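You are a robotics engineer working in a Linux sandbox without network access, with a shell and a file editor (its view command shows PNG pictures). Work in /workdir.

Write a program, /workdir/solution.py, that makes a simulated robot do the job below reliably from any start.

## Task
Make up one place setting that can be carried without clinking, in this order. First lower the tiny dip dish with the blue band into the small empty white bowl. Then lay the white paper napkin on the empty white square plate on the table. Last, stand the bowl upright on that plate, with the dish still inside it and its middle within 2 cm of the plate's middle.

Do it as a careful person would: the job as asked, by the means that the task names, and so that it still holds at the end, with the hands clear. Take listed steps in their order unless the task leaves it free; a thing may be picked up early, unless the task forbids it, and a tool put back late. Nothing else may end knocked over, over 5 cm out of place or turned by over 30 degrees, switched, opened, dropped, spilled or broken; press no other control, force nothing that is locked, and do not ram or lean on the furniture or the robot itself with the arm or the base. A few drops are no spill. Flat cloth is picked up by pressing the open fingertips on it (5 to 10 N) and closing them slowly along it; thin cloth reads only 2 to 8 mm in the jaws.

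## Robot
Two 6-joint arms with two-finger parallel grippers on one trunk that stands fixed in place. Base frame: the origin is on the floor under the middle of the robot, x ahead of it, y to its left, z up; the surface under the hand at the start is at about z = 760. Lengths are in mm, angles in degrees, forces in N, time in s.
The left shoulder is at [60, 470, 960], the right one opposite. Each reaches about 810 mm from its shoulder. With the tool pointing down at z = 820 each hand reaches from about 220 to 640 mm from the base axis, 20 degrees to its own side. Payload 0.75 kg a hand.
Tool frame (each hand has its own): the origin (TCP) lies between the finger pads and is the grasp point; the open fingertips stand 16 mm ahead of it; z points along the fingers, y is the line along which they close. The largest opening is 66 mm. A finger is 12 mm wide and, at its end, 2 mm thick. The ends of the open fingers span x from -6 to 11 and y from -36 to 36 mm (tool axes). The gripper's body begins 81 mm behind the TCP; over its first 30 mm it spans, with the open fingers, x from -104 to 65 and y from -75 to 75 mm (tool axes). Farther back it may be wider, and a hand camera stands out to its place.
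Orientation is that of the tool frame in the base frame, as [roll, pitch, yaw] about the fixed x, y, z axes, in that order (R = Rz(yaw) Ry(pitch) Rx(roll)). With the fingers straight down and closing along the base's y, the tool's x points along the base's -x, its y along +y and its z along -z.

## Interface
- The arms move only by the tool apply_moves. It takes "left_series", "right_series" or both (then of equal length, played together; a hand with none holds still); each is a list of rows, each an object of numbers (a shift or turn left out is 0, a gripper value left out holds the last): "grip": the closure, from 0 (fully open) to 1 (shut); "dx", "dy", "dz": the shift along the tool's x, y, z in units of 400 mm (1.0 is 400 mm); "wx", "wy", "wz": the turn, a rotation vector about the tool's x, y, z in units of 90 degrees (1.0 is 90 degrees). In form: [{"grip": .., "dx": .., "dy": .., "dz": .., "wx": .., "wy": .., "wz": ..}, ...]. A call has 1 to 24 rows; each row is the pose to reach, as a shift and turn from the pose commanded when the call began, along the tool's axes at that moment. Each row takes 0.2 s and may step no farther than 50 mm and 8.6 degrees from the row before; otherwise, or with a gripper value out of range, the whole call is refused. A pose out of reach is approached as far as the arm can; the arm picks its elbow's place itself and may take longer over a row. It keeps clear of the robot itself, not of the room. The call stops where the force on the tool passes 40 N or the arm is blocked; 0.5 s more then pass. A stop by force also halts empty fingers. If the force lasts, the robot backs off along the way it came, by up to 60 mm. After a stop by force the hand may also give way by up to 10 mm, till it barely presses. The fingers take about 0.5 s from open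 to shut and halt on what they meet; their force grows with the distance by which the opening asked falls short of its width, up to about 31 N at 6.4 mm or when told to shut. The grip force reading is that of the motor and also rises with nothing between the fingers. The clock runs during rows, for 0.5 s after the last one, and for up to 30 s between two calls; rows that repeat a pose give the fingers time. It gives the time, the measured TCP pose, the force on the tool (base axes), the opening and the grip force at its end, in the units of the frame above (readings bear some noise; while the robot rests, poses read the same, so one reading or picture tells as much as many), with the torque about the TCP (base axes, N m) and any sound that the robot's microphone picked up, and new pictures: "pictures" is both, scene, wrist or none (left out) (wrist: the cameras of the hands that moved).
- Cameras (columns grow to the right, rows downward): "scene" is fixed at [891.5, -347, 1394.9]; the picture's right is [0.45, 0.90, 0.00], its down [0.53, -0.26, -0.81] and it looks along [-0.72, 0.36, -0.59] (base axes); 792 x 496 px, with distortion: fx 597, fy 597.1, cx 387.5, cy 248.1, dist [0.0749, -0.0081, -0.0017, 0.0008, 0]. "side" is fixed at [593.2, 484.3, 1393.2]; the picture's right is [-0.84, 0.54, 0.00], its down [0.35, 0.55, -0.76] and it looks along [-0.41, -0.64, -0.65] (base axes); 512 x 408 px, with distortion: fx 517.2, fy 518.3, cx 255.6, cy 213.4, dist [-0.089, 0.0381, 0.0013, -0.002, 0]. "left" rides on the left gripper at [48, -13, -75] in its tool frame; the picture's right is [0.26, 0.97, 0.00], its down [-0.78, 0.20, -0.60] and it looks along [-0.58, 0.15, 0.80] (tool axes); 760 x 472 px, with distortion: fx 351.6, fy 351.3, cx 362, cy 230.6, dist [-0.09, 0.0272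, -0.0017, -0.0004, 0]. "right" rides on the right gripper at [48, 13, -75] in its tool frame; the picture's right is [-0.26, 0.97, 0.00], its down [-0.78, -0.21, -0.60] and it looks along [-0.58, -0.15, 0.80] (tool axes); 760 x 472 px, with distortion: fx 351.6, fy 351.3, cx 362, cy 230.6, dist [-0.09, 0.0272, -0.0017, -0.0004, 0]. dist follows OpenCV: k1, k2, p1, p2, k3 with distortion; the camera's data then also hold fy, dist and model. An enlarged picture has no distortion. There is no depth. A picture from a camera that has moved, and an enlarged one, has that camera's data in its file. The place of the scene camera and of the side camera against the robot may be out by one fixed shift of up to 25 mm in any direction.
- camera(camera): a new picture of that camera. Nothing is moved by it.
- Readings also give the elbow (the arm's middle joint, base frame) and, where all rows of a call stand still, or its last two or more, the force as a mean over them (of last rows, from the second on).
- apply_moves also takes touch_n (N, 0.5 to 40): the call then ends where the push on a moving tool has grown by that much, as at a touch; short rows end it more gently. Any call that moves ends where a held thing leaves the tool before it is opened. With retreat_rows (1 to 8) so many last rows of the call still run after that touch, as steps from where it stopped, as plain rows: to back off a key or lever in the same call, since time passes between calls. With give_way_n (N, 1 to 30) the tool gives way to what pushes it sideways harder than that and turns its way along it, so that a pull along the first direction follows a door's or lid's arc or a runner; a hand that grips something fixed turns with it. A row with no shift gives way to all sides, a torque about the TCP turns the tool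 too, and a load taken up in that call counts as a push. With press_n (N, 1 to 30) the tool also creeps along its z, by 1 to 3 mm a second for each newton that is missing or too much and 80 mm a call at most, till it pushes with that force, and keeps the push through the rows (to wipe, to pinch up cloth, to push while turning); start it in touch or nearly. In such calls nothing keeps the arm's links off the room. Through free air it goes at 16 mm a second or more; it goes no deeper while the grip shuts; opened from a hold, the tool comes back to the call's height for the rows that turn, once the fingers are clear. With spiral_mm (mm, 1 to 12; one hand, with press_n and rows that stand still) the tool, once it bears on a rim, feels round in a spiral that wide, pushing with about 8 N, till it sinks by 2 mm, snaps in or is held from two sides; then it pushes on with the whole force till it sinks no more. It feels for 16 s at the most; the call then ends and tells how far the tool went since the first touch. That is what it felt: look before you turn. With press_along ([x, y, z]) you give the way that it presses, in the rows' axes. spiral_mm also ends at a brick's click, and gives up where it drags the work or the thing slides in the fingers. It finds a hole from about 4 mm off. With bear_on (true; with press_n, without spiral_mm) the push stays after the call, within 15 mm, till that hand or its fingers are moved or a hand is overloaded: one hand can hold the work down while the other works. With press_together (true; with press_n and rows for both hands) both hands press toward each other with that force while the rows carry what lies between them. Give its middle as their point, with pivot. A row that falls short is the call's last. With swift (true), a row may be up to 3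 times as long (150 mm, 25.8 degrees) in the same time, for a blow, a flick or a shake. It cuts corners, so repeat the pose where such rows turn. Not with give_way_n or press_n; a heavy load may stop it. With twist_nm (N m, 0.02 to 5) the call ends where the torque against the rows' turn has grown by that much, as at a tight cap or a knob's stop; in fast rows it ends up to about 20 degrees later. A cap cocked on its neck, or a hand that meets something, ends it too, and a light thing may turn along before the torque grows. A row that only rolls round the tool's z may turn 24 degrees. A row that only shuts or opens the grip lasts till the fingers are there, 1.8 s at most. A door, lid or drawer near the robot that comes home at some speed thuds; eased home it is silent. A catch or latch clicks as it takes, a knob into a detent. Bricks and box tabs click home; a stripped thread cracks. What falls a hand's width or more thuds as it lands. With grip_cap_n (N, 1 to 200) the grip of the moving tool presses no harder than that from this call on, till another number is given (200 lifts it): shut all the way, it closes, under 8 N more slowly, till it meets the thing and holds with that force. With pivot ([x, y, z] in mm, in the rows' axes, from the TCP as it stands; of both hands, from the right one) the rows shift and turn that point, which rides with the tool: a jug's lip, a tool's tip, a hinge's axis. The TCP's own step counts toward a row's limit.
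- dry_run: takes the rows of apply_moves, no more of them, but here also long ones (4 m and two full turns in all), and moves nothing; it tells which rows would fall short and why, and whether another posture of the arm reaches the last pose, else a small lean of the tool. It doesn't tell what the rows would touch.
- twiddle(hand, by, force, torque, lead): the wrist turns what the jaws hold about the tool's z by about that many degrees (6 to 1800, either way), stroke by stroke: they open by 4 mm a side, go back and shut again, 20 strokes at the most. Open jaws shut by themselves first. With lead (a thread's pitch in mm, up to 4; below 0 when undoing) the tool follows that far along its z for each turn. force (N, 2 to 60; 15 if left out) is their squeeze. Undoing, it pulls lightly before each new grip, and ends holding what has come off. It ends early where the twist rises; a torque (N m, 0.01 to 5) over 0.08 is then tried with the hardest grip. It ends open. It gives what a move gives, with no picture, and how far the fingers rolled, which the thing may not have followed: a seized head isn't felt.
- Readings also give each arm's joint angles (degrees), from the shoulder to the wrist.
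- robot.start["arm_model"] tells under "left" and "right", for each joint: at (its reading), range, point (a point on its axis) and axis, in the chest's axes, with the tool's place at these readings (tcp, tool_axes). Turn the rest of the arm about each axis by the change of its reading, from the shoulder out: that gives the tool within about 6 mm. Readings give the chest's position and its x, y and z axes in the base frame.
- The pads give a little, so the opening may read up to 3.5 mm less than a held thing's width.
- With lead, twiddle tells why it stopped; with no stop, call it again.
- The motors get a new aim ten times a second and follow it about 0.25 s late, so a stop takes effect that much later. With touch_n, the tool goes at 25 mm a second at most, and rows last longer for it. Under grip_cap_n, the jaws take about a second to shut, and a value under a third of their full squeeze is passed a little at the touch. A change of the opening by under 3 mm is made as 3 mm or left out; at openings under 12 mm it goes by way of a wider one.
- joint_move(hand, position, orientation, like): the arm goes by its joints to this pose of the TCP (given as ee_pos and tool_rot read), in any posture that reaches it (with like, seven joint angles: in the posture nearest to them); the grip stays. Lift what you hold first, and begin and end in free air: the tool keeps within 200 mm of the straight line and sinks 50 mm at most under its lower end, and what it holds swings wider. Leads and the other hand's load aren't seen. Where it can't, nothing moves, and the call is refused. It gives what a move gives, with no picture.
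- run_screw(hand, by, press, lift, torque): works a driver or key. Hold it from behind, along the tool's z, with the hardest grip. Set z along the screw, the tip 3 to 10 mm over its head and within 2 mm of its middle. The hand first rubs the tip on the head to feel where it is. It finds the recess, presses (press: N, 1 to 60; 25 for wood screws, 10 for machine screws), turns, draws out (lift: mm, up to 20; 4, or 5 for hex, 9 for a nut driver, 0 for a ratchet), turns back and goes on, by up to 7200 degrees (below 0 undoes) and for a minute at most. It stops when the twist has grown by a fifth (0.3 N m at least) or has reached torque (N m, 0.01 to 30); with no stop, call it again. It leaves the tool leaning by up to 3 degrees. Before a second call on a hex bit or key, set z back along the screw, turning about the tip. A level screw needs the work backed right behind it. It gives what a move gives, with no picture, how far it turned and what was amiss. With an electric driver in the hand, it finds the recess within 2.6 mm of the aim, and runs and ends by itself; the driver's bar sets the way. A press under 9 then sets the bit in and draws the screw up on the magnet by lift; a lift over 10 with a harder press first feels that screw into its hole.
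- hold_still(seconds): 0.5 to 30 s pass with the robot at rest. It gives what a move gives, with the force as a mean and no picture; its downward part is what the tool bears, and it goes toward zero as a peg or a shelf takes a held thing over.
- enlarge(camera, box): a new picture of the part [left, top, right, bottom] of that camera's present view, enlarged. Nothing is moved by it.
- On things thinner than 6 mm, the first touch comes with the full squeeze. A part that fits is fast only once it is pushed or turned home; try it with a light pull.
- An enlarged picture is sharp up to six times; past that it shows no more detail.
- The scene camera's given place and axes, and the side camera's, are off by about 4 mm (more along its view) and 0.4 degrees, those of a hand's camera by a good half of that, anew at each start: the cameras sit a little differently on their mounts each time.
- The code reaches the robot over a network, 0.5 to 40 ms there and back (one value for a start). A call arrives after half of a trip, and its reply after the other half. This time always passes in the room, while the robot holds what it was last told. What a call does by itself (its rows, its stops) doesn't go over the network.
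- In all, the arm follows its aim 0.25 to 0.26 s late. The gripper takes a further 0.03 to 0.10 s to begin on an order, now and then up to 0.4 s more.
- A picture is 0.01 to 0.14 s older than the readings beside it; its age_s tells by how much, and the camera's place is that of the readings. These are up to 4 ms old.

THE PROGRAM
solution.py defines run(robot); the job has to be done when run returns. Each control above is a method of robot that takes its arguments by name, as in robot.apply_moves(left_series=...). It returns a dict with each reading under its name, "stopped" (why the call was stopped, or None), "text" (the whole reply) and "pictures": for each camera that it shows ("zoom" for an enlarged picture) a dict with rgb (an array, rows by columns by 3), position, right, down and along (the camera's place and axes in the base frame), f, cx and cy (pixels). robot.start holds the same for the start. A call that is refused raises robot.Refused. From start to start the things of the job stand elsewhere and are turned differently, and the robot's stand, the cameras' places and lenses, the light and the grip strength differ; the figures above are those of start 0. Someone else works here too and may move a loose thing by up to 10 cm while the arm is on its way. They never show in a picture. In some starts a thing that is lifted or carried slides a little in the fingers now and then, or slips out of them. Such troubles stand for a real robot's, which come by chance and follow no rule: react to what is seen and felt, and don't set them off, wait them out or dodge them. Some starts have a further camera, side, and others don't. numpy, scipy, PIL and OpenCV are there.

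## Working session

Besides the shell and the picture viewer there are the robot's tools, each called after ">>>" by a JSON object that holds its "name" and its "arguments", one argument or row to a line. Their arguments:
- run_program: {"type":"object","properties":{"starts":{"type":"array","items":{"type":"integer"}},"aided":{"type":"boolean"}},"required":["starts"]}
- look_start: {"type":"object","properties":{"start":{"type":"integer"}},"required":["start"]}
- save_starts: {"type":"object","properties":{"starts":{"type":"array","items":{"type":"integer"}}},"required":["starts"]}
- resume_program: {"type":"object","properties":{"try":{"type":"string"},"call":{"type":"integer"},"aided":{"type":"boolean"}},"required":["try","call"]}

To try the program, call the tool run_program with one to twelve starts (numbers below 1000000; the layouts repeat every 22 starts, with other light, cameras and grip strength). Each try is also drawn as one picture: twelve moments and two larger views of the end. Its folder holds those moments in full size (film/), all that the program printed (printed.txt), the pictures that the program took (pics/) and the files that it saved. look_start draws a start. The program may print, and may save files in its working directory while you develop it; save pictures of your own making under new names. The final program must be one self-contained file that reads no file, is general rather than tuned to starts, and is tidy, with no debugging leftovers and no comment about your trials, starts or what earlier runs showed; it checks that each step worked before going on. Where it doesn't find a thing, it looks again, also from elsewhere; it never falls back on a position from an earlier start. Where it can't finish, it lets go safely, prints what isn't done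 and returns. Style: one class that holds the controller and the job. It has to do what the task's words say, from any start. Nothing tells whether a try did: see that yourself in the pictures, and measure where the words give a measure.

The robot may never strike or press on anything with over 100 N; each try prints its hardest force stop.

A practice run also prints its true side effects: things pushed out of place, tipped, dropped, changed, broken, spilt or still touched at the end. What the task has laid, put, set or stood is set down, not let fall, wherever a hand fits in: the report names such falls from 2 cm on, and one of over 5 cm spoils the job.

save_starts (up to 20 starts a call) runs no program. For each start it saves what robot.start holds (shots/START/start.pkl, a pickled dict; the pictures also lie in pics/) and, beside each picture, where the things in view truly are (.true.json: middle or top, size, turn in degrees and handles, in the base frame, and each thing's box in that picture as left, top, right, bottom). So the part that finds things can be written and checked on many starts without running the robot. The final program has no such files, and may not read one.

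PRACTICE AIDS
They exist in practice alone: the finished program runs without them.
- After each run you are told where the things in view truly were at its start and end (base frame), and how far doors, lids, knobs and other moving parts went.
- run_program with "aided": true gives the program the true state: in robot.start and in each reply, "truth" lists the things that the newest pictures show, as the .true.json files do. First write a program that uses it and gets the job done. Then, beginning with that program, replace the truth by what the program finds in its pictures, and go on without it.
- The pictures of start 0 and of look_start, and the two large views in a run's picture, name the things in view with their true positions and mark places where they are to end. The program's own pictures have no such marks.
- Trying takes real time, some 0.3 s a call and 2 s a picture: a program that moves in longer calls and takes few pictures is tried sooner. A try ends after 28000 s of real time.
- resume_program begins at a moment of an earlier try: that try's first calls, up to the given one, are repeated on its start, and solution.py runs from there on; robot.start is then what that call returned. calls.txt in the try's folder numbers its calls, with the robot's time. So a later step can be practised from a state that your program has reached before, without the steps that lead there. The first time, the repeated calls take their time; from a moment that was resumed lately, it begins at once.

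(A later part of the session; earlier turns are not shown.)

```bash
cd /workdir && ls && wc -l src/*.py && cat tools/mk && cat src/job.py
```

```text
__pycache__
pics
runs
shots
solution.py
src
start0
tools
view
    89 src/arm.py
   125 src/arm_old.py
    82 src/arm_v1.py
    87 src/arm_v6.py
    91 src/dev.py
    11 src/exp_close.py
    24 src/exp_lag.py
    28 src/exp_lev.py
    18 src/exp_nap.py
    35 src/exp_rel.py
    31 src/exp_wipe.py
  1221 src/final_v6.py
   735 src/job.py
   614 src/job_v1.py
   689 src/job_v2.py
   712 src/job_v3.py
   696 src/job_v4.py
   705 src/job_v5.py
   711 src/job_v6.py
   422 src/vision.py
   237 src/vision_old.py
   367 src/vision_v2.py
   376 src/vision_v4.py
   405 src/vision_v5.py
   405 src/vision_v6.py
  8916 total
#!/bin/bash
cd /workdir
if [ "$1" = final ]; then cat src/vision.py src/arm.py src/job.py > solution.py; else cat src/vision.py src/arm.py src/job.py src/dev.py > solution.py; fi
python3 -m py_compile solution.py && (python3 -m pyflakes solution.py 2>/dev/null; true)


# ---- The controller and the job

# Degrees by which the walls of the dish and the bowl lean outwards at the rim.
WALL = 13.5
PINCH_DEPTH = {"dish": 13.0, "bowl": 13.0}
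SAFE_DEPTH = 5.0
PINCH_OPENING = {"dish": 24.0, "bowl": 21.0}
NAPKIN_OPENING = 32.0
# Both fingertips have to bear for the paper to fold; each new pinch leans the tool a little differently.
NAPKIN_TILTS = (0.0, -2.0, 1.5)
# The way on which the napkin stays taut as it is laid: how far ahead of its end, how high, and the fingers' lean.
NAPKIN_ARC = ((80, 125, 20), (80, 82, 20), (48, 70, 15), (20, 48, 8), (0, 22, 0))
# Height of a carried thing's foot over the table.
CARRY = 33.0
# How deep under the bowl's rim a fingertip has room beside the dish.
FINGER_ROOM = 11.5
# Height of the bowl's rim over the plate's, when it stands on the napkin.
BOWL_ON_PLATE = HEIGHT["bowl"] - PLATE_DEPTH
# How far from its shoulder a hand takes and puts things with ease.
TAKE_REACH = 690.0
PUT_REACH = 645.0
SURE = {"dish": 0.45, "bowl": 0.45, "plate": 0.45, "napkin": 0.35}
ROUNDS = 24


class PlaceSetting:
    """Puts the dish into the bowl, the napkin on the plate, and the bowl on the napkin."""

    def __init__(self, robot):
        self.robot = robot
        self.readings = robot.start
        self.fixed = [name for name in ("scene", "side") if name in robot.start["pictures"]]
        self.command = {hand: self.read_pose(hand) for hand in SHOULDER}
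        self.mount = {hand: mount(robot.start["pictures"][hand], *pose, robot.start[hand + "_grip_width"])
                      for hand, pose in self.command.items()}
        self.anchored = {hand: False for hand in SHOULDER}
        self.skew = {hand: np.eye(3) for hand in SHOULDER}
        self.more_sag = {hand: np.zeros(len(SAG)) for hand in SHOULDER}
        self.more_friction = {hand: np.zeros(len(SAG)) for hand in SHOULDER}
        self.hand = "right"
        self.held = None
        self.place = {}
        self.lost = set()
        self.met = set()
        self.stood = []
        self.ruled_out = {kind: [] for kind in HEIGHT}
        self.marks = {}
        self.pinches = 0
        self.done = [False, False, False]

    def setback(self, what, *lost):
        """The error for a step that has not gone as it should; lost names things to be looked for anew."""
        self.lost.update(lost)
        return RuntimeError(what)

    # ---- Moving the hand that is at work

    def read_pose(self, hand=None):
        hand = hand or self.hand
        axes = Rotation.from_euler("xyz", self.readings[hand + "_tool_rot"], degrees=True).as_matrix()
        return np.array(self.readings[hand + "_ee_pos"], float), axes

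    def pose(self):
        """The tool's pose, with the slant taken out that its camera has shown against level rims."""
        position, axes = self.read_pose()
        return position, self.skew[self.hand] @ axes

    def model(self):
        return self.robot.start["arm_model"][self.hand]

    def joints(self):
        return np.array(self.readings[self.hand + "_joint angles"], float)

    def opening(self):
        return self.readings[self.hand + "_grip_width"]

    def lead(self, pose, joints, way):
        """The command that brings the tool to a pose, with each joint going its way (1, -1, or 0 for at rest)."""
        reach = apart(pose[0] - pose[1][:, 2] * WRIST_TO_TCP, SHOULDER[self.hand])
        here, slopes = kinematics(self.model(), joints)
        sag = SAG + SAG_PER_MM * reach + self.more_sag[self.hand]
        if self.held:
            sag += GIVE[self.held["kind"]] * slopes[2]
        friction = FRICTION + FRICTION_PER_MM * reach + self.more_friction[self.hand]
        return moved(pose, twist(here, kinematics(self.model(), joints + sag + friction * way)[0]))

    def resting(self):
        """The command under which the tool stays where it is."""
        return self.lead(self.read_pose(), self.joints(), 0)

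    def anchor(self):
        """Gives the command outright: after a stop or a press it is known only roughly."""
        position, axes = self.command[self.hand] = self.resting()
        self.readings = self.robot.joint_move(
            hand=self.hand, position=position.tolist(), like=self.joints().tolist(),
            orientation=Rotation.from_matrix(axes).as_euler("xyz", degrees=True).tolist())
        self.anchored[self.hand] = True

    def play(self, poses, openings=None, **options):
        """Plays commanded poses as rows. Returns whether a touch that was asked for ended them."""
        steps, last = [], self.command[self.hand]
        for index, pose in enumerate(poses):
            change = twist(last, pose)
            parts = int(max(np.linalg.norm(change[:3]) / 48, np.linalg.norm(change[3:]) / 8.4)) + 1
            steps += [(moved(last, change * (part + 1) / parts), index) for part in range(parts)]
            last = pose
        for first in range(0, len(steps), 24):
            origin, frame = self.command[self.hand]
            rows = []
            for (position, axes), index in steps[first:first + 24]:
                values = np.r_[frame.T @ (position - origin) / 400, turn_vector(frame.T @ axes) / 90]
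                rows.append(dict(zip(ROW_KEYS, map(float, values))))
                if openings is not None:
                    rows[-1]["grip"] = float(np.clip(1 - openings[index] / FULL_OPENING, 0, 1))
            self.readings = self.robot.apply_moves(**{self.hand + "_series": rows}, **options)
            stopped, short = self.readings["stopped"], "out of reach" in self.readings["text"]
            self.command[self.hand] = position, axes
            if stopped or short or "press_n" in options:
                self.command[self.hand], self.anchored[self.hand] = self.read_pose(), False
            if stopped and "touch_n" in options and "held thing" not in stopped:
                return True
            if stopped or short:
                raise self.setback(stopped or "a pose was out of reach")
        return False

    def follow(self, goals, opening=None, step=35.0, free=True):
        """Takes the tool through poses; the command leads each joint by what holds that joint back.

        Where the hand ends free of all touch, what is left of its lag corrects the lead of later moves.
        """
        hand, model = self.hand, self.model()
        if not self.anchored[hand] and self.read_pose()[0][2] > TABLE + 100:
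            self.anchor()
        joints, last = self.joints(), self.read_pose()
        way, farthest, commands = np.zeros(len(joints)), joints, []
        for position, axes in goals:
            for index, pose in enumerate(path(hand, last, (position, self.skew[hand].T @ axes), step)):
                ahead = joints_after(model, joints, twist(last, pose))
                going = (np.abs(ahead - farthest) > 0.1) | ((ahead - farthest) * way > 0)
                way, farthest = np.where(going, np.sign(ahead - farthest), way), np.where(going, ahead, farthest)
                if index == 0:
                    commands.append(self.lead(last, joints, way))
                commands.append(self.lead(pose, ahead, way))
                joints, last = ahead, pose
        self.play(commands, None if opening is None else [opening] * len(commands))
        if free and self.anchored[hand]:
            lag = np.clip(joints_after(model, self.joints(), twist(self.read_pose(), last)) - self.joints(), -0.6, 0.6)
            self.more_sag[hand] += 0.35 * lag * np.abs(way)
            self.more_friction[hand] = np.clip(self.more_friction[hand] + 0.2 * lag * way, -0.8 * FRICTION, 0.6)

    def move(self, position, axes=None, **options):
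        self.follow([(position, self.pose()[1] if axes is None else axes)], **options)

    def settle(self, position, axes, **options):
        """A move that is made good till the tool stands close to the pose."""
        self.move(position, axes, **options)
        for _ in range(2):
            if np.linalg.norm(self.pose()[0] - position) > 2.5:
                self.move(position, axes, step=3)

    def travel(self, position, axes, opening):
        """Takes the empty hand to a pose, on a way above all that stands on the table."""
        here, frame = self.pose()
        if here[2] < TABLE + 105 and apart(here, position) > 5:
            self.move(within_reach(self.hand, np.r_[here[:2], TABLE + 120], frame), step=20)
        self.move(within_reach(self.hand, position, axes), axes, opening=opening)

    def touch_down(self, position, axes, beyond):
        """Lowers the tool till it bears. Returns how far above the position that was, or None."""
        self.move(position + UP * 9, axes, step=4, free=False)
        origin, frame = self.command[self.hand]
        way_down = max(self.pose()[0][2] - position[2], 0) + beyond + 8
        poses = [(origin - UP * depth, frame) for depth in np.linspace(0, way_down, 25)[1:]]
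        return self.pose()[0][2] - position[2] if self.play(poses, touch_n=4) else None

    def grip(self, *openings, **options):
        """Works the fingers while the tool stays put."""
        self.play([self.read_pose() if "press_n" in options else self.resting()] * len(openings), openings, **options)

    def park(self):
        position = SHOULDER[self.hand] * [1, 0.96, 1] + [220, 0, 60]
        if np.linalg.norm(self.pose()[0] - position) > 40:
            self.travel(position, tool_axes(self.hand, np.array([1.0, 0, 0]), 0), FULL_OPENING)

    def use(self, hand):
        if hand != self.hand:
            self.park()
            self.hand = hand

    def park_both(self):
        self.use("left" if self.hand == "right" else "right")
        self.park()

    # ---- Seeing

    def picture(self, name=None):
        """A picture from a fixed camera, or from the hand at work without its fingers."""
        cam = prepare(self.robot.camera(camera=name or self.hand)["pictures"][name or self.hand])
        if name:
            return cam
        position, axes = self.pose()
        cam.update({key: axes @ value for key, value in self.mount[self.hand].items()})
        cam["position"] += position
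        return hide(cam, finger_solids(position, axes, self.opening()))

    def standing(self, kind):
        """A thing's last place, at the height that its rim has on the table or on the plate."""
        place = self.place[kind]
        on_plate = kind != "plate" and "plate" in self.place and apart(place, self.place["plate"]) < 70
        return np.r_[place[:2], TABLE + HEIGHT[kind] + on_plate * (HEIGHT["plate"] - PLATE_DEPTH)]

    def likeliest(self, cams, kind):
        """The place on which pictures agree best for a thing, after the sum of their beliefs in it.

        A thing that the hand has met is looked for near its last place, any other on the whole table.
        """
        areas = [(self.place[kind][:2], 220)] if kind in self.met else [((480, y), 400) for y in (-400, 400)]
        wrong = list(self.ruled_out[kind])
        if kind == "napkin":
            wrong += [self.place[vessel] for vessel in RINGS if vessel not in self.lost]
        seen = [[thing for middle, reach in areas
                 for thing in spot(cam, kind, np.r_[middle, TABLE + HEIGHT[kind]], reach, 30, 1.5, kind not in self.met)
                 if thing["belief"] > 0.15 and min(apart(thing["middle"], s) for s in SHOULDER.values()) < 820
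                 and all(apart(thing["middle"], place) > 60 for place in wrong)] for cam in cams]
        best = 0.0, None
        for thing in sum(seen, []):
            alike = [[other for other in things if apart(other["middle"], thing["middle"]) < 50] for things in seen]
            alike = [max(things, key=lambda other: other["belief"]) for things in alike if things]
            weights = np.array([other["belief"] for other in alike])
            if weights.sum() > best[0]:
                place = np.average([other["middle"] for other in alike], 0, weights ** 2)
                best = weights.sum(), np.r_[place[:2], TABLE + HEIGHT[kind]]
        return best

    def survey(self):
        """Finds the lost things roughly: with the fixed cameras, and while in doubt with the hands' from high up."""
        self.park_both()
        best = {kind: (0.0, None) for kind in self.lost}
        views = [None] + [(hand, bearing) for hand in ("right", "left") for bearing in (35, 0, 65, -35)]
        for view in views:
            if view is None:
                cams = [self.picture(name) for name in self.fixed]
            else:
                self.use(view[0])
                heading = turn(UP * -CAMERA_SIDE[self.hand] * view[1]) @ [1, 0, 0]
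                position = SHOULDER[self.hand] + heading * 400 + UP * 90
                self.travel(position, tool_axes(self.hand, heading, 10), FULL_OPENING)
                cams = [self.picture()]
            for kind in sorted(self.lost):
                best[kind] = max(best[kind], self.likeliest(cams, kind), key=lambda found: found[0])
                if best[kind][0] > (0.3 if view == views[-1] else 0.5):
                    self.place[kind] = best[kind][1]
                    self.lost.remove(kind)
            if not self.lost:
                return
        self.met -= self.lost
        self.ruled_out.update({kind: [] for kind in self.lost})
        raise self.setback("found no " + " and no ".join(sorted(self.lost)))

    def sight(self, kind, reach, sure=None):
        """The thing as the hand's camera shows it within reach of its last place, or None.

        A rim that has to be level also tells the slant of the hand.
        """
        cam, guess, flat = self.picture(), self.standing(kind), kind == "napkin"
        may_lean = kind in RINGS and apart(guess, self.place["plate"]) < RADIUS["plate"] + RADIUS[kind] + 10
        if may_lean:
            things = spot_leaning(cam, kind, guess, reach)
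        else:
            things = spot(cam, kind, guess, reach, 13, 0.5 if flat else 3.0, flat)
        if not things or things[0]["belief"] < (sure or SURE[kind]):
            return None
        thing = dict(things[0], cam=cam)
        if not flat and not may_lean and lean_of(thing["axes"]) < 8:
< truncated lines 317-481 >
...kind], ("dish", kind, "napkin")
            cost = abs(aside) / 10 + 3 * apart(rim, within_reach(self.hand, rim, axes))
            cost += 3 * self.crowding(rim, axes, PINCH_OPENING[kind], *but)
            if dish:
                free = rim[2] - (dish["middle"] - swing(UP, dish["axes"][:, 2]) @ heading * RADIUS["dish"])[2] - 1
                depth = float(np.clip(free, 11, depth))
                cost += 2 * max(0, PINCH_DEPTH[kind] - free)
            options.append((cost, rim - axes[:, 2] * (FINGERTIP - depth), axes, depth))
        return min(options, key=lambda option: option[0])[1:]

    def straddle(self, vessel):
        """Brings the open fingers down astride a rim. Returns the vessel as it is seen from there."""
        kind = vessel["kind"]
        dish = dish_inside(vessel["cam"], vessel) if kind == "bowl" else None
        position, axes, depth = self.pinch_pose(vessel, dish)
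        for _ in range(6):
            self.move(position - axes[:, 2] * (depth + 17), axes, opening=PINCH_OPENING[kind], step=15)
            closer = self.sight(kind, 100)
            if closer is None:
                raise self.setback(f"the {kind} is gone from under the fingers")
            shift, vessel = closer["middle"] - vessel["middle"], closer
            position = position + shift
            if np.linalg.norm(level(shift)) > 25:
                position, axes, depth = self.pinch_pose(vessel, dish and dish_inside(vessel["cam"], vessel))
            if np.linalg.norm(level(shift)) > 8:
                continue
            self.settle(position - axes[:, 2] * (depth + 6), axes, step=4)
            self.move(position, axes, step=4, free=False)
            there = fit(self.picture(), kind, vessel["middle"], vessel["axes"], (5, 5, 2), 0.7)
            aside, reached = self.rim_in_fingers(there)
            if there["score"] > 0.4 and aside < 7 and abs(depth - reached) < 6:
                if depth - reached > 2:
                    origin, frame = self.command[self.hand]
                    self.play([(origin + axes[:, 2] * (depth - reached), frame)])
                return there
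            self.move(self.pose()[0] - axes[:, 2] * (depth + 12), step=6, free=False)
        raise self.setback(f"the {kind}'s rim does not come between the fingers")

    def take(self, vessel):
        """Pinches the rim of the dish or the bowl that the hand is looking at, and lifts it a little."""
        kind, vessel = vessel["kind"], self.straddle(vessel)
        for attempt in range(4):
            if attempt:
                # Too deep a pinch catches the dish's wall where it turns inwards, and is too wide to fit into the bowl.
                self.grip(12, 16, 16)
                self.move(self.pose()[0] - self.pose()[1][:, 2] * 3, step=2, free=False)
            self.grip(16, 12, 12, 8, 8, 8, 4.5, 4.5, 4.5, *[0] * 6)
            if kind == "bowl" or self.opening() < 6:
                break
        if self.opening() < 0.8:
            raise self.setback(f"the fingers shut on no {kind}")
        position, axes = self.pose()
        self.held = {"kind": kind, "middle": axes.T @ (vessel["middle"] - position),
                     "upright": axes.T @ vessel["axes"][:, 2]}
        rise = max(TABLE + CARRY + HEIGHT[kind] - self.standing(kind)[2], 20)
        self.move(within_reach(self.hand, position + UP * rise, axes), step=8)
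        self.look_at_held()

    def held_place(self):
        position, axes = self.pose()
        return position + axes @ self.held["middle"]

    def holding(self, middle):
        """The tool's pose that holds the rim level with its middle at a place."""
        axes = tool_axes(self.hand, self.heading_at(middle), WALL)
        axes = swing(axes @ self.held["upright"], UP) @ axes
        return middle - axes @ self.held["middle"], axes

    def carry(self, *middles, step=22.0, free=True):
        poses = [self.holding(middle) for middle in middles]
        self.follow([(within_reach(self.hand, position, axes), axes) for position, axes in poses], step=step, free=free)

    def release(self, *slacks):
        """Opens the fingers by so much and draws them out along the wall that they held."""
        self.place[self.held["kind"]] = self.held_place()
        self.held = None
        self.grip(*(self.opening() + np.array(slacks)))
        position, axes = self.pose()
        self.move(position - axes[:, 2] * 34, step=5, free=False)

    def set_aside(self, hands):
        """Sets what is held down on a free part of the table."""
        kind = self.held["kind"]
        here = self.held_place()
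        place = self.free_spot(kind, here, hands)
        if kind == "napkin":
            self.spread(place, unit(level(place - SHOULDER[self.hand])))
            return
        over_bowl = kind == "dish" and apart(here, self.place["bowl"]) < RADIUS["dish"] + RADIUS["bowl"]
        height = place[2] + (HEIGHT["bowl"] + 15 if over_bowl else CARRY)
        self.carry(np.r_[here[:2], height], np.r_[place[:2], height])
        self.touch_down(*self.holding(place), 25)
        self.release(5, 9, 13, 13)

    # ---- Handling the napkin

    def take_napkin(self, napkin):
        """Pinches an edge of the napkin between a finger on it and a finger beside it, and lifts it."""
        outwards = unit(level(napkin["middle"] - SHOULDER[self.hand]))
        sides = [turn(UP * quarter) @ unit(level(napkin["axes"][:, 0])) for quarter in (0, 90, 180, 270)]
        above = napkin["middle"] + UP * FINGERTIP
        heading = max(sides, key=lambda way: 10 * way @ outwards - 3 * self.crowding(
            above - way * NAPKIN_HALF, tool_axes(self.hand, way, 0), NAPKIN_OPENING, "napkin"))
        axes = tool_axes(self.hand, heading, NAPKIN_TILTS[self.pinches % len(NAPKIN_TILTS)])
        floor = self.standing("napkin")[2] - HEIGHT["napkin"]
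        tips = napkin_edge(napkin, heading, floor) + UP * FINGERTIP
        for _ in range(3):
            self.move(tips + UP * 48, axes, opening=NAPKIN_OPENING, step=15)
            napkin = self.sight("napkin", 40, 0.25)
            if napkin is None:
                raise self.setback("the napkin is gone from under the fingers")
            before, tips = tips, napkin_edge(napkin, heading, floor) + UP * FINGERTIP
            if apart(before, tips) < 15:
                break
        self.settle(tips + UP * 26, axes, step=8)
        if self.touch_down(tips + UP * 4, axes, 16) is None:
            raise self.setback("the fingers met nothing under the napkin")
        self.pinches += 1
        self.grip(*[NAPKIN_OPENING] * 6, *np.linspace(NAPKIN_OPENING, 0, 12), 0, 0, 0, 0, press_n=6)
        self.grip(0, 0)
        if self.opening() < 0.9:
            raise self.setback("the fingers shut on too little of the napkin")
        self.held = {"kind": "napkin", "middle": axes.T @ heading * (NAPKIN_HALF - NAPKIN_BITE)}
        self.move(self.pose()[0] + UP * 130 + heading * 20, step=10)
        if self.opening() < 0.4:
            raise self.setback("the napkin stayed behind")

    def spread(self, middle, heading, watched=None):
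        """Draws the hanging napkin down and back so that it comes to lie about middle, and lets it go."""
        tips = middle - heading * (NAPKIN_HALF + 6) + UP * FINGERTIP
        arc = [(tips + heading * ahead + UP * height, tool_axes(self.hand, heading, tilt))
               for ahead, height, tilt in NAPKIN_ARC]
        arc = [(within_reach(self.hand, position, axes), axes) for position, axes in arc]
        self.follow(arc[:1], step=18)
        if watched and self.has_moved(watched):
            return False
        self.follow(arc[1:], step=8)
        if watched and self.has_moved(watched):
            self.follow(arc[-2::-1], step=12)
            return False
        self.touch_down(tips + UP * 3, arc[-1][1], 16)
        self.place["napkin"], self.held = middle, None
        self.grip(0, 0, 0, *np.linspace(0, NAPKIN_OPENING + 4, 12), *[NAPKIN_OPENING + 4] * 2, press_n=4)
        self.move(self.pose()[0] + UP * 90, step=10, free=False)
        return True

    # ---- The job. Each step first looks whether it is done, so a second call checks the first.

    def nest_dish(self):
        if not self.hand_for("dish", "bowl"):
            return False
        bowl = self.find("bowl")
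        dish = dish_inside(bowl["cam"], bowl)
        if dish:
            self.place["dish"] = dish["middle"]
            return True
        if self.strain(self.hand, "dish", "bowl") > 15 and not self.hand_for("dish", "bowl"):
            return False
        self.mark("bowl")
        self.take(self.find("dish"))
        for _ in range(5):
            self.has_moved("bowl")
            if self.distance(self.hand, "bowl") > PUT_REACH + 20:
                raise self.setback("the bowl is out of reach")
            if self.lower_dish():
                return False
        raise self.setback("the dish does not get into the bowl", "bowl")

    def lower_dish(self):
        """Carries the dish low up to the bowl, over its rim and down. Returns whether it was let go there."""
        bowl, here = self.place["bowl"], self.held_place()
        way, gap = unit(level(bowl - here)), RADIUS["bowl"] + RADIUS["dish"] + 25
        if apart(here, bowl) > gap + 20 and here[2] < bowl[2] + 20:
            self.carry(np.r_[(bowl - way * gap)[:2], here[2]])
            self.look_at_held()
            if self.has_moved("bowl"):
                return False
        over = bowl + UP * (HEIGHT["dish"] + 15)
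        self.carry(np.r_[self.held_place()[:2], over[2]], over)
        for heights, reach in (((42, 14), 25), ((0,), 5)):
            seen = glimpse(self.look_at_held(over_goal=True), "bowl", bowl, np.eye(3), reach)
            if seen is None:
                self.carry(np.r_[self.held_place()[:2], over[2]])
                return False
            self.place["bowl"] = bowl = seen["middle"]
            lowest = (bowl + self.heading_at(bowl) * (2.5 + self.opening() / 2)
                      + UP * np.clip(self.held["depth"] - FINGER_ROOM, -3, 3))
            self.carry(*[lowest + UP * height for height in heights], step=5 if heights[0] else 3, free=heights[0] > 0)
        if self.held_place()[2] > lowest[2] + 3.5:
            # The outer finger bears on the bowl and would tip it.
            self.carry(lowest + UP * 5, step=3, free=False)
        self.release(5, 5, 5, 5)
        return True

    def lay_napkin(self):
        self.hand_for("napkin", "plate")
        plate = self.find("plate")
        if self.pinches:
            middle, size = paper_on(plate["cam"], plate)
            if size > 0.27 and apart(middle, plate["middle"]) < 45:
                return True
        self.mark("plate")
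        napkin = self.find("napkin")
        if self.pinches and apart(napkin["middle"], plate["middle"]) < 35:
            return True
        self.take_napkin(napkin)
        self.has_moved("plate")
        outwards = unit(level(self.place["plate"] - SHOULDER[self.hand]))
        heading = max((turn(UP * quarter) @ plate["axes"][:, 0] for quarter in (0, 90, 180, 270)),
                      key=lambda way: way @ outwards)
        for _ in range(5):
            if self.spread(self.place["plate"] - UP * PLATE_DEPTH, unit(level(heading)), "plate"):
                return False
        raise self.setback("the plate does not keep its place", "plate")

    def stand_bowl(self):
        if not self.hand_for("bowl", "plate"):
            return False
        plate = self.find("plate")
        seat = plate["middle"] + UP * BOWL_ON_PLATE
        bowls = spot(plate["cam"], "bowl", seat, 25, 6, 2.0)
        if bowls and bowls[0]["belief"] > SURE["bowl"] and apart(bowls[0]["middle"], seat) < 15:
            if dish_inside(plate["cam"], bowls[0]):
                return True
        self.mark("plate")
        bowl = self.find("bowl")
        if not dish_inside(bowl["cam"], bowl):
            self.done[0] = False
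            raise self.setback("the dish does not show in the bowl", "dish")
        self.take(bowl)
        for _ in range(5):
            self.has_moved("plate")
            if self.distance(self.hand, "plate") > PUT_REACH + 30:
                raise self.setback("the plate is out of reach")
            if self.lower_bowl(plate["axes"]):
                return False
        raise self.setback("the bowl does not come to stand on the plate", "plate")

    def lower_bowl(self, plate_axes):
        """Carries the bowl over the plate's middle and sets it down. Returns whether it was let go there."""
        over = self.place["plate"] + UP * (BOWL_ON_PLATE + 28)
        self.carry(np.r_[self.held_place()[:2], over[2]], over)
        cam = self.look_at_held(over_goal=True)
        if self.has_moved("plate"):
            return False
        seen = glimpse(cam, "plate", self.place["plate"], plate_axes, 12)
        if seen:
            self.place["plate"] = seen["middle"]
        position, axes = self.holding(self.place["plate"] + UP * BOWL_ON_PLATE)
        self.settle(position + UP * 20, axes, step=5)
        if self.touch_down(position, axes, 14) is None or self.has_moved("plate"):
            self.carry(self.held_place() + UP * 28, step=8)
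            return False
        self.release(5, 8, 11, 11)
        return True

    def recover(self):
        """Frees the hand without letting anything fall."""
        if self.held and self.opening() > 0.4:
            self.set_aside({self.hand})
        elif self.held:
            self.place[self.held["kind"]], self.held = self.held_place(), None
        if self.pose()[0][2] < TABLE + 105:
            self.grip(*[max(self.opening(), 18)] * 3)
            self.move(self.pose()[0] - self.pose()[1][:, 2] * 35, step=8, free=False)
        if self.done[1] and apart(self.place["bowl"], self.place["plate"]) > RADIUS["plate"] + RADIUS["bowl"]:
            # The napkin may have been dragged along, and only shows while the bowl is off the plate.
            self.done[1] = False

    def run(self):
        steps = ((self.nest_dish, "the dish is not in the bowl"), (self.lay_napkin, "the napkin is not on the plate"),
                 (self.stand_bowl, "the bowl does not stand in the middle of the plate"))
        self.lost, troubled = set(HEIGHT), False
        for left in range(ROUNDS + 3, 0, -1):
            try:
                if troubled:
                    self.recover()
                    troubled = False
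                if all(self.done) or left <= 3:
                    self.park_both()
                    break
                if self.lost:
                    self.survey()
                index = self.done.index(False)
                self.done[index] = steps[index][0]()
            except (RuntimeError, self.robot.Refused) as trouble:
                print("Setback:", trouble)
                troubled = True
        for done, (_, lack) in zip(self.done, steps):
            if not done:
                print("Not done:", lack)


def run(robot):
    PlaceSetting(robot).run()
```

```bash
cd /workdir && cat src/vision.py
```

```text
"""Makes up a place setting: the dip dish into the bowl, the napkin on the plate, the bowl on the napkin.

Things are found by fitting their outlines to pictures. Lengths are in mm and angles in degrees, in the base frame.
"""

import cv2
import numpy as np
from scipy.spatial.transform import Rotation

# ---- The things, and finding them in pictures

TABLE = 760.0
UP = np.array([0.0, 0.0, 1.0])

# Height of each thing's rim over its foot, and its largest radius.
HEIGHT = {"dish": 30.0, "bowl": 57.0, "plate": 20.0, "napkin": 1.5}
RADIUS = {"dish": 42.5, "bowl": 54.0, "plate": 106.0, "napkin": 68.0}
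# The inner and the outer circle that show as a rim's edges: radius, and depth under the rim's top.
RINGS = {"dish": ((40.6, 0.0), (42.4, 1.2)), "bowl": ((51.7, 0.0), (53.9, 0.6))}
NAPKIN_HALF = 48.5
NAPKIN_BITE = 5.0
PLATE_DEPTH = 10.5
# A finger's edges as the hand's camera shows them: both ends in tool axes (y from the pad), and a count of points.
FINGER_EDGES = (((-10.2, 1.4, -20), (0.8, -1.5, 11.3), 14), ((0.8, -1.5, 11.3), (9.7, -1.5, 11.3), 5),
                ((9.7, 1.3, 11.3), (16.2, 14.2, -20), 14), ((-1.9, 1.9, -25), (3.9, 0.3, -7), 12))
CAMERA_AXES = ("right", "down", "along")


def turn(vector):
    """Rotation matrix of a rotation vector in degrees."""
    return Rotation.from_rotvec(vector, degrees=True).as_matrix()


def turn_vector(matrix):
    return Rotation.from_matrix(matrix).as_rotvec(degrees=True)


def unit(vector):
    return vector / (np.linalg.norm(vector, axis=-1, keepdims=True) + 1e-12)


def level(vector):
    return np.array([vector[0], vector[1], 0.0])


def apart(a, b):
    return float(np.linalg.norm(level(a - b)))


def lean_of(axes):
    """How far a thing's upright is from the vertical, in degrees."""
    return float(np.degrees(np.arccos(np.clip(axes[2, 2], -1, 1))))


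def project(cam, points):
    """Pixels of points in the base frame; far outside for those not ahead."""
    rel = np.atleast_2d(points) - cam["position"]
    depth = np.maximum(rel @ cam["along"], 1e-3)
    x, y = rel @ cam["right"] / depth, rel @ cam["down"] / depth
    k1, k2, p1, p2 = cam.get("dist", np.zeros(5))[:4]
    r2 = np.minimum(x * x + y * y, 2.0)
    gain = 1 + k1 * r2 + k2 * r2 * r2
    u = x * gain + 2 * p1 * x * y + p2 * (r2 + 2 * x * x)
    v = y * gain + 2 * p2 * x * y + p1 * (r2 + 2 * y * y)
    pixels = np.c_[cam["f"] * u + cam["cx"], cam.get("fy", cam["f"]) * v + cam["cy"]]
    return np.clip(pixels, -2e4, 2e4)


def rays(cam, pixels):
    """Directions in the base frame of the sight lines through pixels."""
    matrix = np.array([[cam["f"], 0, cam["cx"]], [0, cam.get("fy", cam["f"]), cam["cy"]], [0, 0, 1]])
    flat = cv2.undistortPoints(np.asarray(pixels, float).reshape(-1, 1, 2), matrix,
                               np.asarray(cam.get("dist", np.zeros(5)), float))[:, 0]
    return cam["along"] + flat[:, :1] * cam["right"] + flat[:, 1:] * cam["down"]


def onto_level(cam, pixels, z):
    way = rays(cam, pixels)
    return cam["position"] + way * ((z - cam["position"][2]) / np.minimum(way[:, 2:], -1e-3))


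def sample(image, pixels):
    pixels = pixels.astype(np.float32)
    return cv2.remap(image, pixels[..., 0], pixels[..., 1], cv2.INTER_LINEAR, borderMode=cv2.BORDER_REPLICATE)


def prepare(cam):
    """Adds to a picture its gradients, its noise level and masks of the usable and of the deep blue pixels."""
    cam = dict(cam)
    image = cv2.GaussianBlur(cam["rgb"].astype(np.float32), (0, 0), 0.9)
    cam["smooth"] = image
    cam["gx"] = cv2.Scharr(image, -1, 1, 0) / 32
    cam["gy"] = cv2.Scharr(image, -1, 0, 1) / 32
    cam["floor"] = 0.8 + 1.8 * float(np.median(np.hypot(cam["gx"].mean(2), cam["gy"].mean(2))))
    cam["white"] = float(np.percentile(image.mean(2), 90))
    blue = tint(image)
    cam["blue"] = cv2.dilate((blue > np.median(blue) + 0.11).astype(np.float32), np.ones((5, 5), np.uint8))
    free = np.zeros(image.shape[:2], np.uint8)
    free[3:-3, 3:-3] = 1
    cam["free"] = free
    return cam


def hide(cam, solids):
    """The picture without what lies behind convex sets of points."""
    cam = {key: value for key, value in cam.items() if key != "edges"}
    cam["free"] = cam["free"].copy()
    for solid in solids:
        cv2.fillConvexPoly(cam["free"], cv2.convexHull(project(cam, solid).astype(np.int32)), 0)
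    return cam


def turned(cam, spin, about):
    """The picture as taken by a camera that is turned about a point."""
    return dict(cam, position=about + spin @ (cam["position"] - about), **{key: spin @ cam[key] for key in CAMERA_AXES})


def mount(cam, position, axes, opening):
    """A hand camera's place and axes in its tool's axes: the place from which the fingers look as they do."""
    cam = turned(dict(cam, position=cam["position"] - position), axes.T, np.zeros(3))
    lines = [(np.linspace(first, last, count + 4) + [0, opening / 2, 0]) * [1, side, 1]
             for first, last, count in FINGER_EDGES for side in (1, -1)]
    points, ahead = (np.vstack([line[part] for line in lines]) for part in (slice(2, -2), slice(3, -1)))
    normals = unit(project(cam, ahead) - project(cam, points))[:, ::-1] * [1, -1]
    grid, best = np.stack(np.meshgrid(*[np.arange(-8.0, 9.0)] * 3), -1).reshape(-1, 3), np.zeros(3)
    for step, blur in ((1.0, 2), (0.25, 1)):
        image = np.log(cv2.GaussianBlur(cam["rgb"].astype(np.float32).mean(2), (0, 0), blur) + 20)
        shifts = best + grid * step
        pixels = project(cam, (points - shifts[:, None]).reshape(-1, 3)).reshape(len(shifts), -1, 2)
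        contrast = np.abs(sample(image, pixels + normals * blur) - sample(image, pixels - normals * blur))
        best = shifts[np.argmax((contrast / (contrast + 0.3)).mean(1) - (shifts ** 2).sum(1) / 1000)]
    return dict({key: cam[key] for key in CAMERA_AXES}, position=cam["position"] + best)


def usable(cam, pixels):
    rows, cols = cam["free"].shape
    u, v = np.round(pixels).astype(int).T
    return cam["free"][np.clip(v, 0, rows - 1), np.clip(u, 0, cols - 1)] > 0


def outline(kind, count):
    """Rings of points on a thing's edges about its rim's middle, and their outward normals."""
    angle = (np.arange(count) + 0.5) * 2 * np.pi / count
    out = np.c_[np.cos(angle), np.sin(angle), np.zeros(count)]
    if kind in RINGS:
        return [out * radius - UP * depth for radius, depth in RINGS[kind]], out
    if kind == "plate":
        waves = np.cos(np.outer(angle, [4, 8, 12, 16])) @ [-0.051, 0.012, -0.0044, 0.002]
        points = out * (98.7 * (1 + waves))[:, None]
        return [points], unit(np.cross(np.roll(points, -1, 0) - np.roll(points, 1, 0), UP))
    side = np.round(angle / (np.pi / 2)) * np.pi / 2
    normals = np.c_[np.cos(side), np.sin(side), np.zeros(count)]
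    return [NAPKIN_HALF * (normals + np.cross(UP, normals) * ((angle - side) / (np.pi / 4))[:, None])], normals


def edge_points(cam):
    """Sharp edges of a picture: pixels, unit normals and weights."""
    if "edges" not in cam:
        gx, gy = cam["gx"], cam["gy"]
        xx, yy, xy = (gx * gx).mean(2), (gy * gy).mean(2), (gx * gy).mean(2)
        size = np.sqrt(xx + yy)
        broad = np.hypot(cv2.GaussianBlur(gx.mean(2), (0, 0), 3), cv2.GaussianBlur(gy.mean(2), (0, 0), 3))
        sharp = size - broad
        v, u = np.nonzero((sharp > 0.5 * cam["floor"]) & (cam["free"] > 0))
        angle = 0.5 * np.arctan2(2 * xy[v, u], xx[v, u] - yy[v, u])
        pixels, normals = np.c_[u, v].astype(float), np.c_[np.cos(angle), np.sin(angle)]
        ahead, behind = (size[tuple(np.round(pixels + sign * normals).astype(int).T[::-1])] for sign in (1, -1))
        keep = (size[v, u] >= ahead) & (size[v, u] >= behind)
        strength = sharp[v, u][keep] ** 2
        cam["edges"] = pixels[keep], normals[keep], strength / (strength + cam["floor"] ** 2)
    return cam["edges"]


def candidates(cam, kind, guess, reach, scales, most=5):
    """Likely rim middles and turns within reach of a guess, by votes of the edges seen from above."""
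    cell = 2.0
    blur = {"dish": 1.0, "bowl": 1.1, "plate": 1.5, "napkin": 1.7}[kind]
    pad = int(RADIUS[kind] * max(scales) / cell) + 3
    half = int(reach / cell) + pad
    pixels, normals, weights = edge_points(cam)
    here = onto_level(cam, pixels, guess[2])
    step = (onto_level(cam, pixels + normals[:, ::-1] * [-1, 1], guess[2]) - here)[:, :2] / cell
    index = np.round((here[:, :2] - guess[:2]) / cell).astype(int) + half
    length = np.linalg.norm(step, axis=1)
    keep = ((index >= 0) & (index <= 2 * half)).all(1) & (length < 4)
    if kind == "bowl":
        keep &= cam["blue"][tuple(pixels.astype(int).T[::-1])] == 0
    angle = 2 * np.arctan2(step[keep, 0], -step[keep, 1])
    field = np.zeros((2 * half + 1, 2 * half + 1, 2), np.float32)
    np.add.at(field, (index[keep, 1], index[keep, 0]),
              np.c_[np.cos(angle), np.sin(angle)] * (weights * length)[keep, None])
    field = cv2.GaussianBlur(field, (0, 0), blur) * blur * 2.5
    field /= np.maximum(1.0, np.linalg.norm(field, axis=2, keepdims=True))
    rings, outward = outline(kind, 120)
    points = np.mean(rings, axis=0)
    best = np.full((2 * (half - pad) + 1,) * 2, -1.0, np.float32)
    choice = np.zeros(best.shape + (2,))
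    for scale in scales:
        for yaw in (0,) if kind in RINGS else range(0, 90, 6):
            spin = turn(UP * yaw)
            at = np.round(points @ spin.T * scale / cell).astype(int) + pad
            angle = 2 * (np.arctan2(outward[:, 1], outward[:, 0]) + np.radians(yaw))
            template = np.zeros((2 * pad + 1, 2 * pad + 1, 2), np.float32)
            np.add.at(template, (at[:, 1], at[:, 0]), np.c_[np.cos(angle), np.sin(angle)] / len(points))
            votes = cv2.matchTemplate(field, template, cv2.TM_CCORR)
            choice[votes > best] = scale, yaw
            best = np.maximum(best, votes)
    found = []
    for _ in range(most):
        row, col = np.unravel_index(np.argmax(best), best.shape)
        if best[row, col] < 0.08:
            break
        scale, yaw = choice[row, col]
        middle = guess + cell * np.array([col - half + pad, row - half + pad, 0])
        found.append((cam["position"] + (middle - cam["position"]) / scale, turn(UP * yaw)))
        cv2.circle(best, (int(col), int(row)), 5, -1.0, -1)
    return found


def edge_offsets(cam, kind, pixels, normals, span):
    """For each place on an outline, how far along its normal the best edge lies, and how clear that is.

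    pixels holds one row of places for each ring; the rings of a rim are looked for together.
    """
    steps = np.linspace(-2 * span - 1, 2 * span + 1, 41)
    line = (pixels[:, :, None] + normals[:, None] * steps[:, None]).reshape(-1, len(steps), 2)
    gx, gy = (sample(cam[key], line).reshape(*pixels.shape[:2], len(steps), 3) for key in ("gx", "gy"))
    nx, ny = normals[:, :1, None], normals[:, 1:, None]
    across, along = gx * nx + gy * ny, gy * nx - gx * ny
    strength = np.sqrt((across ** 2).mean(3)) - 2 * np.sqrt((along ** 2).mean(3))
    if kind == "dish":
        # Into the blue band red falls most, and out of it red gains most or all colours fall.
        strength[0] = np.minimum(strength[0], np.maximum(across[0, ..., 2], 0) - across[0, ..., 0])
        strength[1] *= np.where(across[1, ..., 0] > across[1, ..., 2], 0.7, 0.1)
    if kind == "bowl":
        # The rim's top is lighter than the wall inside it, and mostly than what lies outside.
        strength[0] *= across[0].mean(2) > 0
        strength[1] *= np.where(across[1].mean(2) < 0, 1.0, 0.4)
        strength *= 1 - sample(cam["blue"], line).reshape(strength.shape)
    if kind == "plate":
        # An edge that is lighter outside is more often that of a gleam on the rim.
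        strength[0] *= np.where(across[0].mean(2) < 0, 1.0, 0.35)
    strength = np.maximum(strength, 0)
    total = (strength / (strength + 2 * cam["floor"])).sum(0)
    peak = np.zeros(total.shape, bool)
    peak[:, 1:-1] = (total[:, 1:-1] >= total[:, :-2]) & (total[:, 1:-1] > total[:, 2:])
    merit = peak * total * np.exp(-0.5 * (steps / span) ** 2)
    each, pick = np.arange(len(merit)), np.clip(merit.argmax(1), 1, len(steps) - 2)
    low, top, high = (total[each, pick + k] for k in (-1, 0, 1))
    shift = np.clip(0.5 * (high - low) / np.maximum(2 * top - low - high, 1e-6), -0.5, 0.5)
    power = (strength[:, each, pick] ** 2).sum(0)
    return steps[pick] + shift * (steps[1] - steps[0]), (merit.max(1) > 0) * power / (power + cam["floor"] ** 2)


def fit(cam, kind, middle, axes, slack, tilt_slack, span=3.0, spin_slack=20.0):
    """Fits a thing's outline to a picture. The slacks (mm, degrees) bound the trust in the guess."""
    rings, outward = outline(kind, 96)
    points, tangents = rings[0], np.cross(UP, outward)
    per_mm = cam["f"] / np.linalg.norm(middle - cam["position"])
    rough = max(0.7, per_mm * (2.5 if kind == "napkin" else 0.4))
    trust = 1 / np.r_[np.broadcast_to(slack, 3), np.broadcast_to(tilt_slack, 2), 1e-3 if kind in RINGS else spin_slack]

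    def frame(state):
        return axes @ turn([state[3], state[4], 0]) @ turn(UP * state[5])

    def seen_at(state, local=points):
        return project(cam, middle + axes @ state[:3] + local @ frame(state).T)

    state = np.zeros(6)
    for width in np.maximum(span * per_mm * np.array([1, 1, 0.7, 0.5, 0.35, 0.25, 0.2, 0.2]), 1.3 * rough):
        pixels = seen_at(state)
        normals = unit(seen_at(state, points + tangents) - pixels)[:, ::-1] * [-1, 1]
        normals *= np.sign(((seen_at(state, points + outward) - pixels) * normals).sum(1))[:, None]
        shown = usable(cam, pixels)
        offsets, clear = edge_offsets(cam, kind, np.array([seen_at(state, ring) for ring in rings]), normals, width)
        slopes = np.stack([((seen_at(state + 0.1 * e) - pixels) * normals).sum(1) / 0.1 for e in np.eye(6)], 1)
        change = np.zeros(6)
        for _ in range(3):
            miss = offsets - slopes @ change
            weight = shown * clear / (1 + (miss / (0.6 * width)) ** 2) / (3 * rough) ** 2
            normal = slopes.T @ (slopes * weight[:, None]) + np.diag(trust ** 2)
            change = np.linalg.solve(normal, slopes.T @ (weight * offsets) - trust ** 2 * state)
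        state = state + change
    hits = shown * clear * np.exp(-0.5 * ((offsets - slopes @ change) / rough) ** 2)
    return {"kind": kind, "middle": middle + axes @ state[:3], "axes": frame(state), "shown": shown.mean(),
            "score": hits.sum() / max(shown.sum(), 0.45 * len(shown)), "pixels": pixels, "hits": hits}


def tint(colours):
    """How much bluer than red colours are."""
    return (colours[..., 2] - colours[..., 0]) / (colours[..., 2] + colours[..., 0] + 20)


def blueness(cam, thing):
    """How much bluer the outer edge of a round thing is than its inside, in its bluer third."""
    angle = np.linspace(0, 2 * np.pi, 48, endpoint=False)
    out = np.c_[np.cos(angle), np.sin(angle), 0 * angle] @ thing["axes"].T
    radius = RADIUS[thing["kind"]]
    pixels = np.stack([project(cam, thing["middle"] + out * (radius + d)) for d in (-12, -2, -1, 0, 1, 2.5)], 1)
    blue = tint(sample(cam["smooth"], pixels))
    gain = (blue[:, 1:].max(1) - blue[:, 0])[usable(cam, pixels[:, 2])]
    return float(np.percentile(gain, 80)) if len(gain) else 0.0


def finger_solids(position, axes, opening):
    """Convex point sets, a little oversize, that hold the two fingers."""
    # Sections of a finger: place along the tool's z, extent along its x, and thickness.
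    sections = np.array([[-70, -30, 26, 60], [-42, -24, 22, 30], [-20, -17, 15, 15], [17.5, -8, 7.5, 4]])
    sections = np.array([np.interp(np.linspace(0, 3, 13), range(4), column) for column in sections.T]).T
    return [np.array([[x, sign * (opening / 2 + y), z] for z, back, front, thick in sections
                      for x in (back, 0, front) for y in (-1.5, thick)]) @ axes.T + position for sign in (1, -1)]


def vessel_solid(vessel):
    """A convex point set, a little oversize, that holds a dish or a bowl."""
    out = outline(vessel["kind"], 24)[1] * (RADIUS[vessel["kind"]] + 3)
    depth = UP * HEIGHT[vessel["kind"]]
    points = np.vstack([out + UP * 2, 0.85 * out - 0.6 * depth, 0.55 * out - depth])
    return vessel["middle"] + points @ vessel["axes"].T


def inside(cam, thing, low, high):
    """Colours of a thing's face between two shares of its outline, and the share of sharp edges there."""
    ring = outline(thing["kind"], 40)[0][-1]
    depth = 0.4 * HEIGHT[thing["kind"]] * (thing["kind"] == "plate")
    points = np.vstack([ring * share - UP * depth for share in np.linspace(low, high, 6)])
    pixels = project(cam, thing["middle"] + points @ thing["axes"].T)
    pixels = pixels[usable(cam, pixels)][None]
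    if pixels.shape[1] < 10:
        return np.zeros((1, 3)), 1.0
    slope = np.hypot(sample(cam["gx"], pixels).mean(2), sample(cam["gy"], pixels).mean(2))
    return sample(cam["smooth"], pixels)[0], float((slope > 2.5 * cam["floor"]).mean())


def belief(cam, thing, empty=True):
    """How well a fitted outline and what lies inside it agree with the looks of its kind, from 0 to 1."""
    colours, busy = inside(cam, thing, 0.15, 0.75)
    grey = colours.mean(1)
    merit = thing["score"] * min(1.0, np.median(grey) / (0.65 * cam["white"])) ** 2
    if empty:
        merit *= (1 - busy) ** 2
    if thing["kind"] == "dish":
        merit *= np.clip(blueness(cam, thing) / 0.06, 0.3, 1)
    if thing["kind"] == "plate" and empty:
        merit *= np.clip(2 - np.ptp(np.percentile(tint(colours), [10, 90])) / 0.035, 0.3, 1)
    if thing["kind"] == "napkin":
        weakest_side = np.roll(thing["hits"], 12).reshape(4, -1).mean(1).min()
        shading = np.ptp(np.percentile(grey, [10, 90])) / (np.median(grey) + 10)
        merit *= min(1.0, 0.5 + 1.5 * weakest_side) * np.clip(1.6 - shading / 0.25, 0.3, 1)
    return float(merit)


def spot(cam, kind, guess, reach, rise, tilt_slack, empty=False):
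    """The things of a kind that a picture may show within reach of a guess and within rise of its height.

    The likeliest comes first.
    """
    height = cam["position"][2] - guess[2]
    count = 1 + int(2 * rise / (0.035 * height))
    scales = height / (height + rise * (2 * np.arange(count) + 1 - count) / count)
    things = [fit(cam, kind, middle, axes, (20, 20, 0.7 * rise), tilt_slack)
              for middle, axes in candidates(cam, kind, guess, reach, scales)]
    things = [dict(thing, belief=belief(cam, thing, empty)) for thing in things
              if abs(thing["middle"][2] - guess[2]) < 1.6 * rise]
    return sorted(things, key=lambda thing: -thing["belief"])


def spot_leaning(cam, kind, guess, reach):
    """Like spot, for a dish or a bowl that may lean on something."""
    things = []
    for spin in [np.eye(3)] + [turn(turn(UP * way) @ [16, 0, 0]) for way in range(0, 360, 60)]:
        things += [dict(thing, middle=guess + spin @ (thing["middle"] - guess), axes=spin @ thing["axes"])
                   for thing in spot(turned(cam, spin.T, guess), kind, guess, reach, 15, 6.0)]
    return sorted(things, key=lambda thing: lean_of(thing["axes"]) / 400 - thing["belief"])


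def glimpse(cam, kind, guess, axes, reach):
    """A bowl or a plate near a guess, where a held thing hides the most of it; None if too little of it shows."""
    guesses = [guess] + [middle for middle, _ in candidates(cam, kind, guess, reach, (0.97, 1.03), 2)]
    thing = max((fit(cam, kind, middle, axes, (8, 8, 3), 1.0, spin_slack=1.5) for middle in guesses),
                key=lambda thing: thing["score"])
    return thing if thing["hits"].mean() > max(0.5 * thing["shown"], 0.07 if kind == "plate" else 0.1) else None


def dish_inside(cam, bowl):
    """The dish that a picture shows in a bowl, or None."""
    leans = [turn(UP * way) @ [lean, 0, 0]
             for lean, step in ((0, 360), (14, 60), (30, 40)) for way in range(0, 360, step)]
    dishes = [fit(cam, "dish", bowl["middle"] - UP * 13, turn(lean) @ bowl["axes"], 5, 10, span=4) for lean in leans]
    # A circle looks alike in two poses; the more level one is meant.
    dish = max(dishes, key=lambda thing: thing["score"] - lean_of(thing["axes"]) / 400)
    inside_bowl = apart(dish["middle"], bowl["middle"]) < 20
    return dish if inside_bowl and dish["score"] > 0.45 and blueness(cam, dish) > 0.04 else None


def paper_on(cam, plate):
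    """The middle of what is warmer in colour than the plate's glaze, and its size as a share of the napkin's."""
    cell = 2.0
    grid = np.stack(np.meshgrid(*[np.arange(-110, 111, cell)] * 2, [0.0]), -1).reshape(-1, 3)
    ring = outline("plate", 360)[0][0]
    share = np.linalg.norm(grid, axis=1) / np.linalg.norm(ring, axis=1)[
        np.degrees(np.arctan2(grid[:, 1], grid[:, 0])).astype(int)]
    points = plate["middle"] + (grid - np.outer(np.clip(2 - 2 * share, 0, 1), UP * PLATE_DEPTH)) @ plate["axes"].T
    pixels = project(cam, points)
    blue = tint(sample(cv2.GaussianBlur(cam["smooth"], (0, 0), 1.5), pixels[None])[0])
    shown = usable(cam, pixels)
    glaze = np.percentile(blue[shown & (share > 0.55) & (share < 0.94)], 85)
    side = int(np.sqrt(len(grid)))
    # The rim is left out, for its gleams are as warm as paper.
    paper = (shown & (share < 0.8) & (blue < glaze - 0.022)).reshape(side, side).astype(np.uint8)
    count, labels = cv2.connectedComponents(cv2.morphologyEx(paper, cv2.MORPH_OPEN, np.ones((9, 9), np.uint8)))
    if count < 2:
        return plate["middle"], 0.0
    patch = labels.ravel() == 1 + np.argmax(np.bincount(labels.ravel())[1:])
    return points[patch].mean(0), patch.sum() * (cell / 2 / NAPKIN_HALF) ** 2


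def napkin_edge(napkin, heading, floor):
    """The place just within that edge of a napkin which a heading meets first, at the height of the floor under it."""
    cam, edge = napkin["cam"], napkin["middle"] - heading * (NAPKIN_HALF - NAPKIN_BITE)
    # A creased napkin is smaller, and so seems to lie farther down the line of sight than it can.
    return np.r_[onto_level(cam, project(cam, edge), max(edge[2], floor - 7))[0, :2], floor]
```

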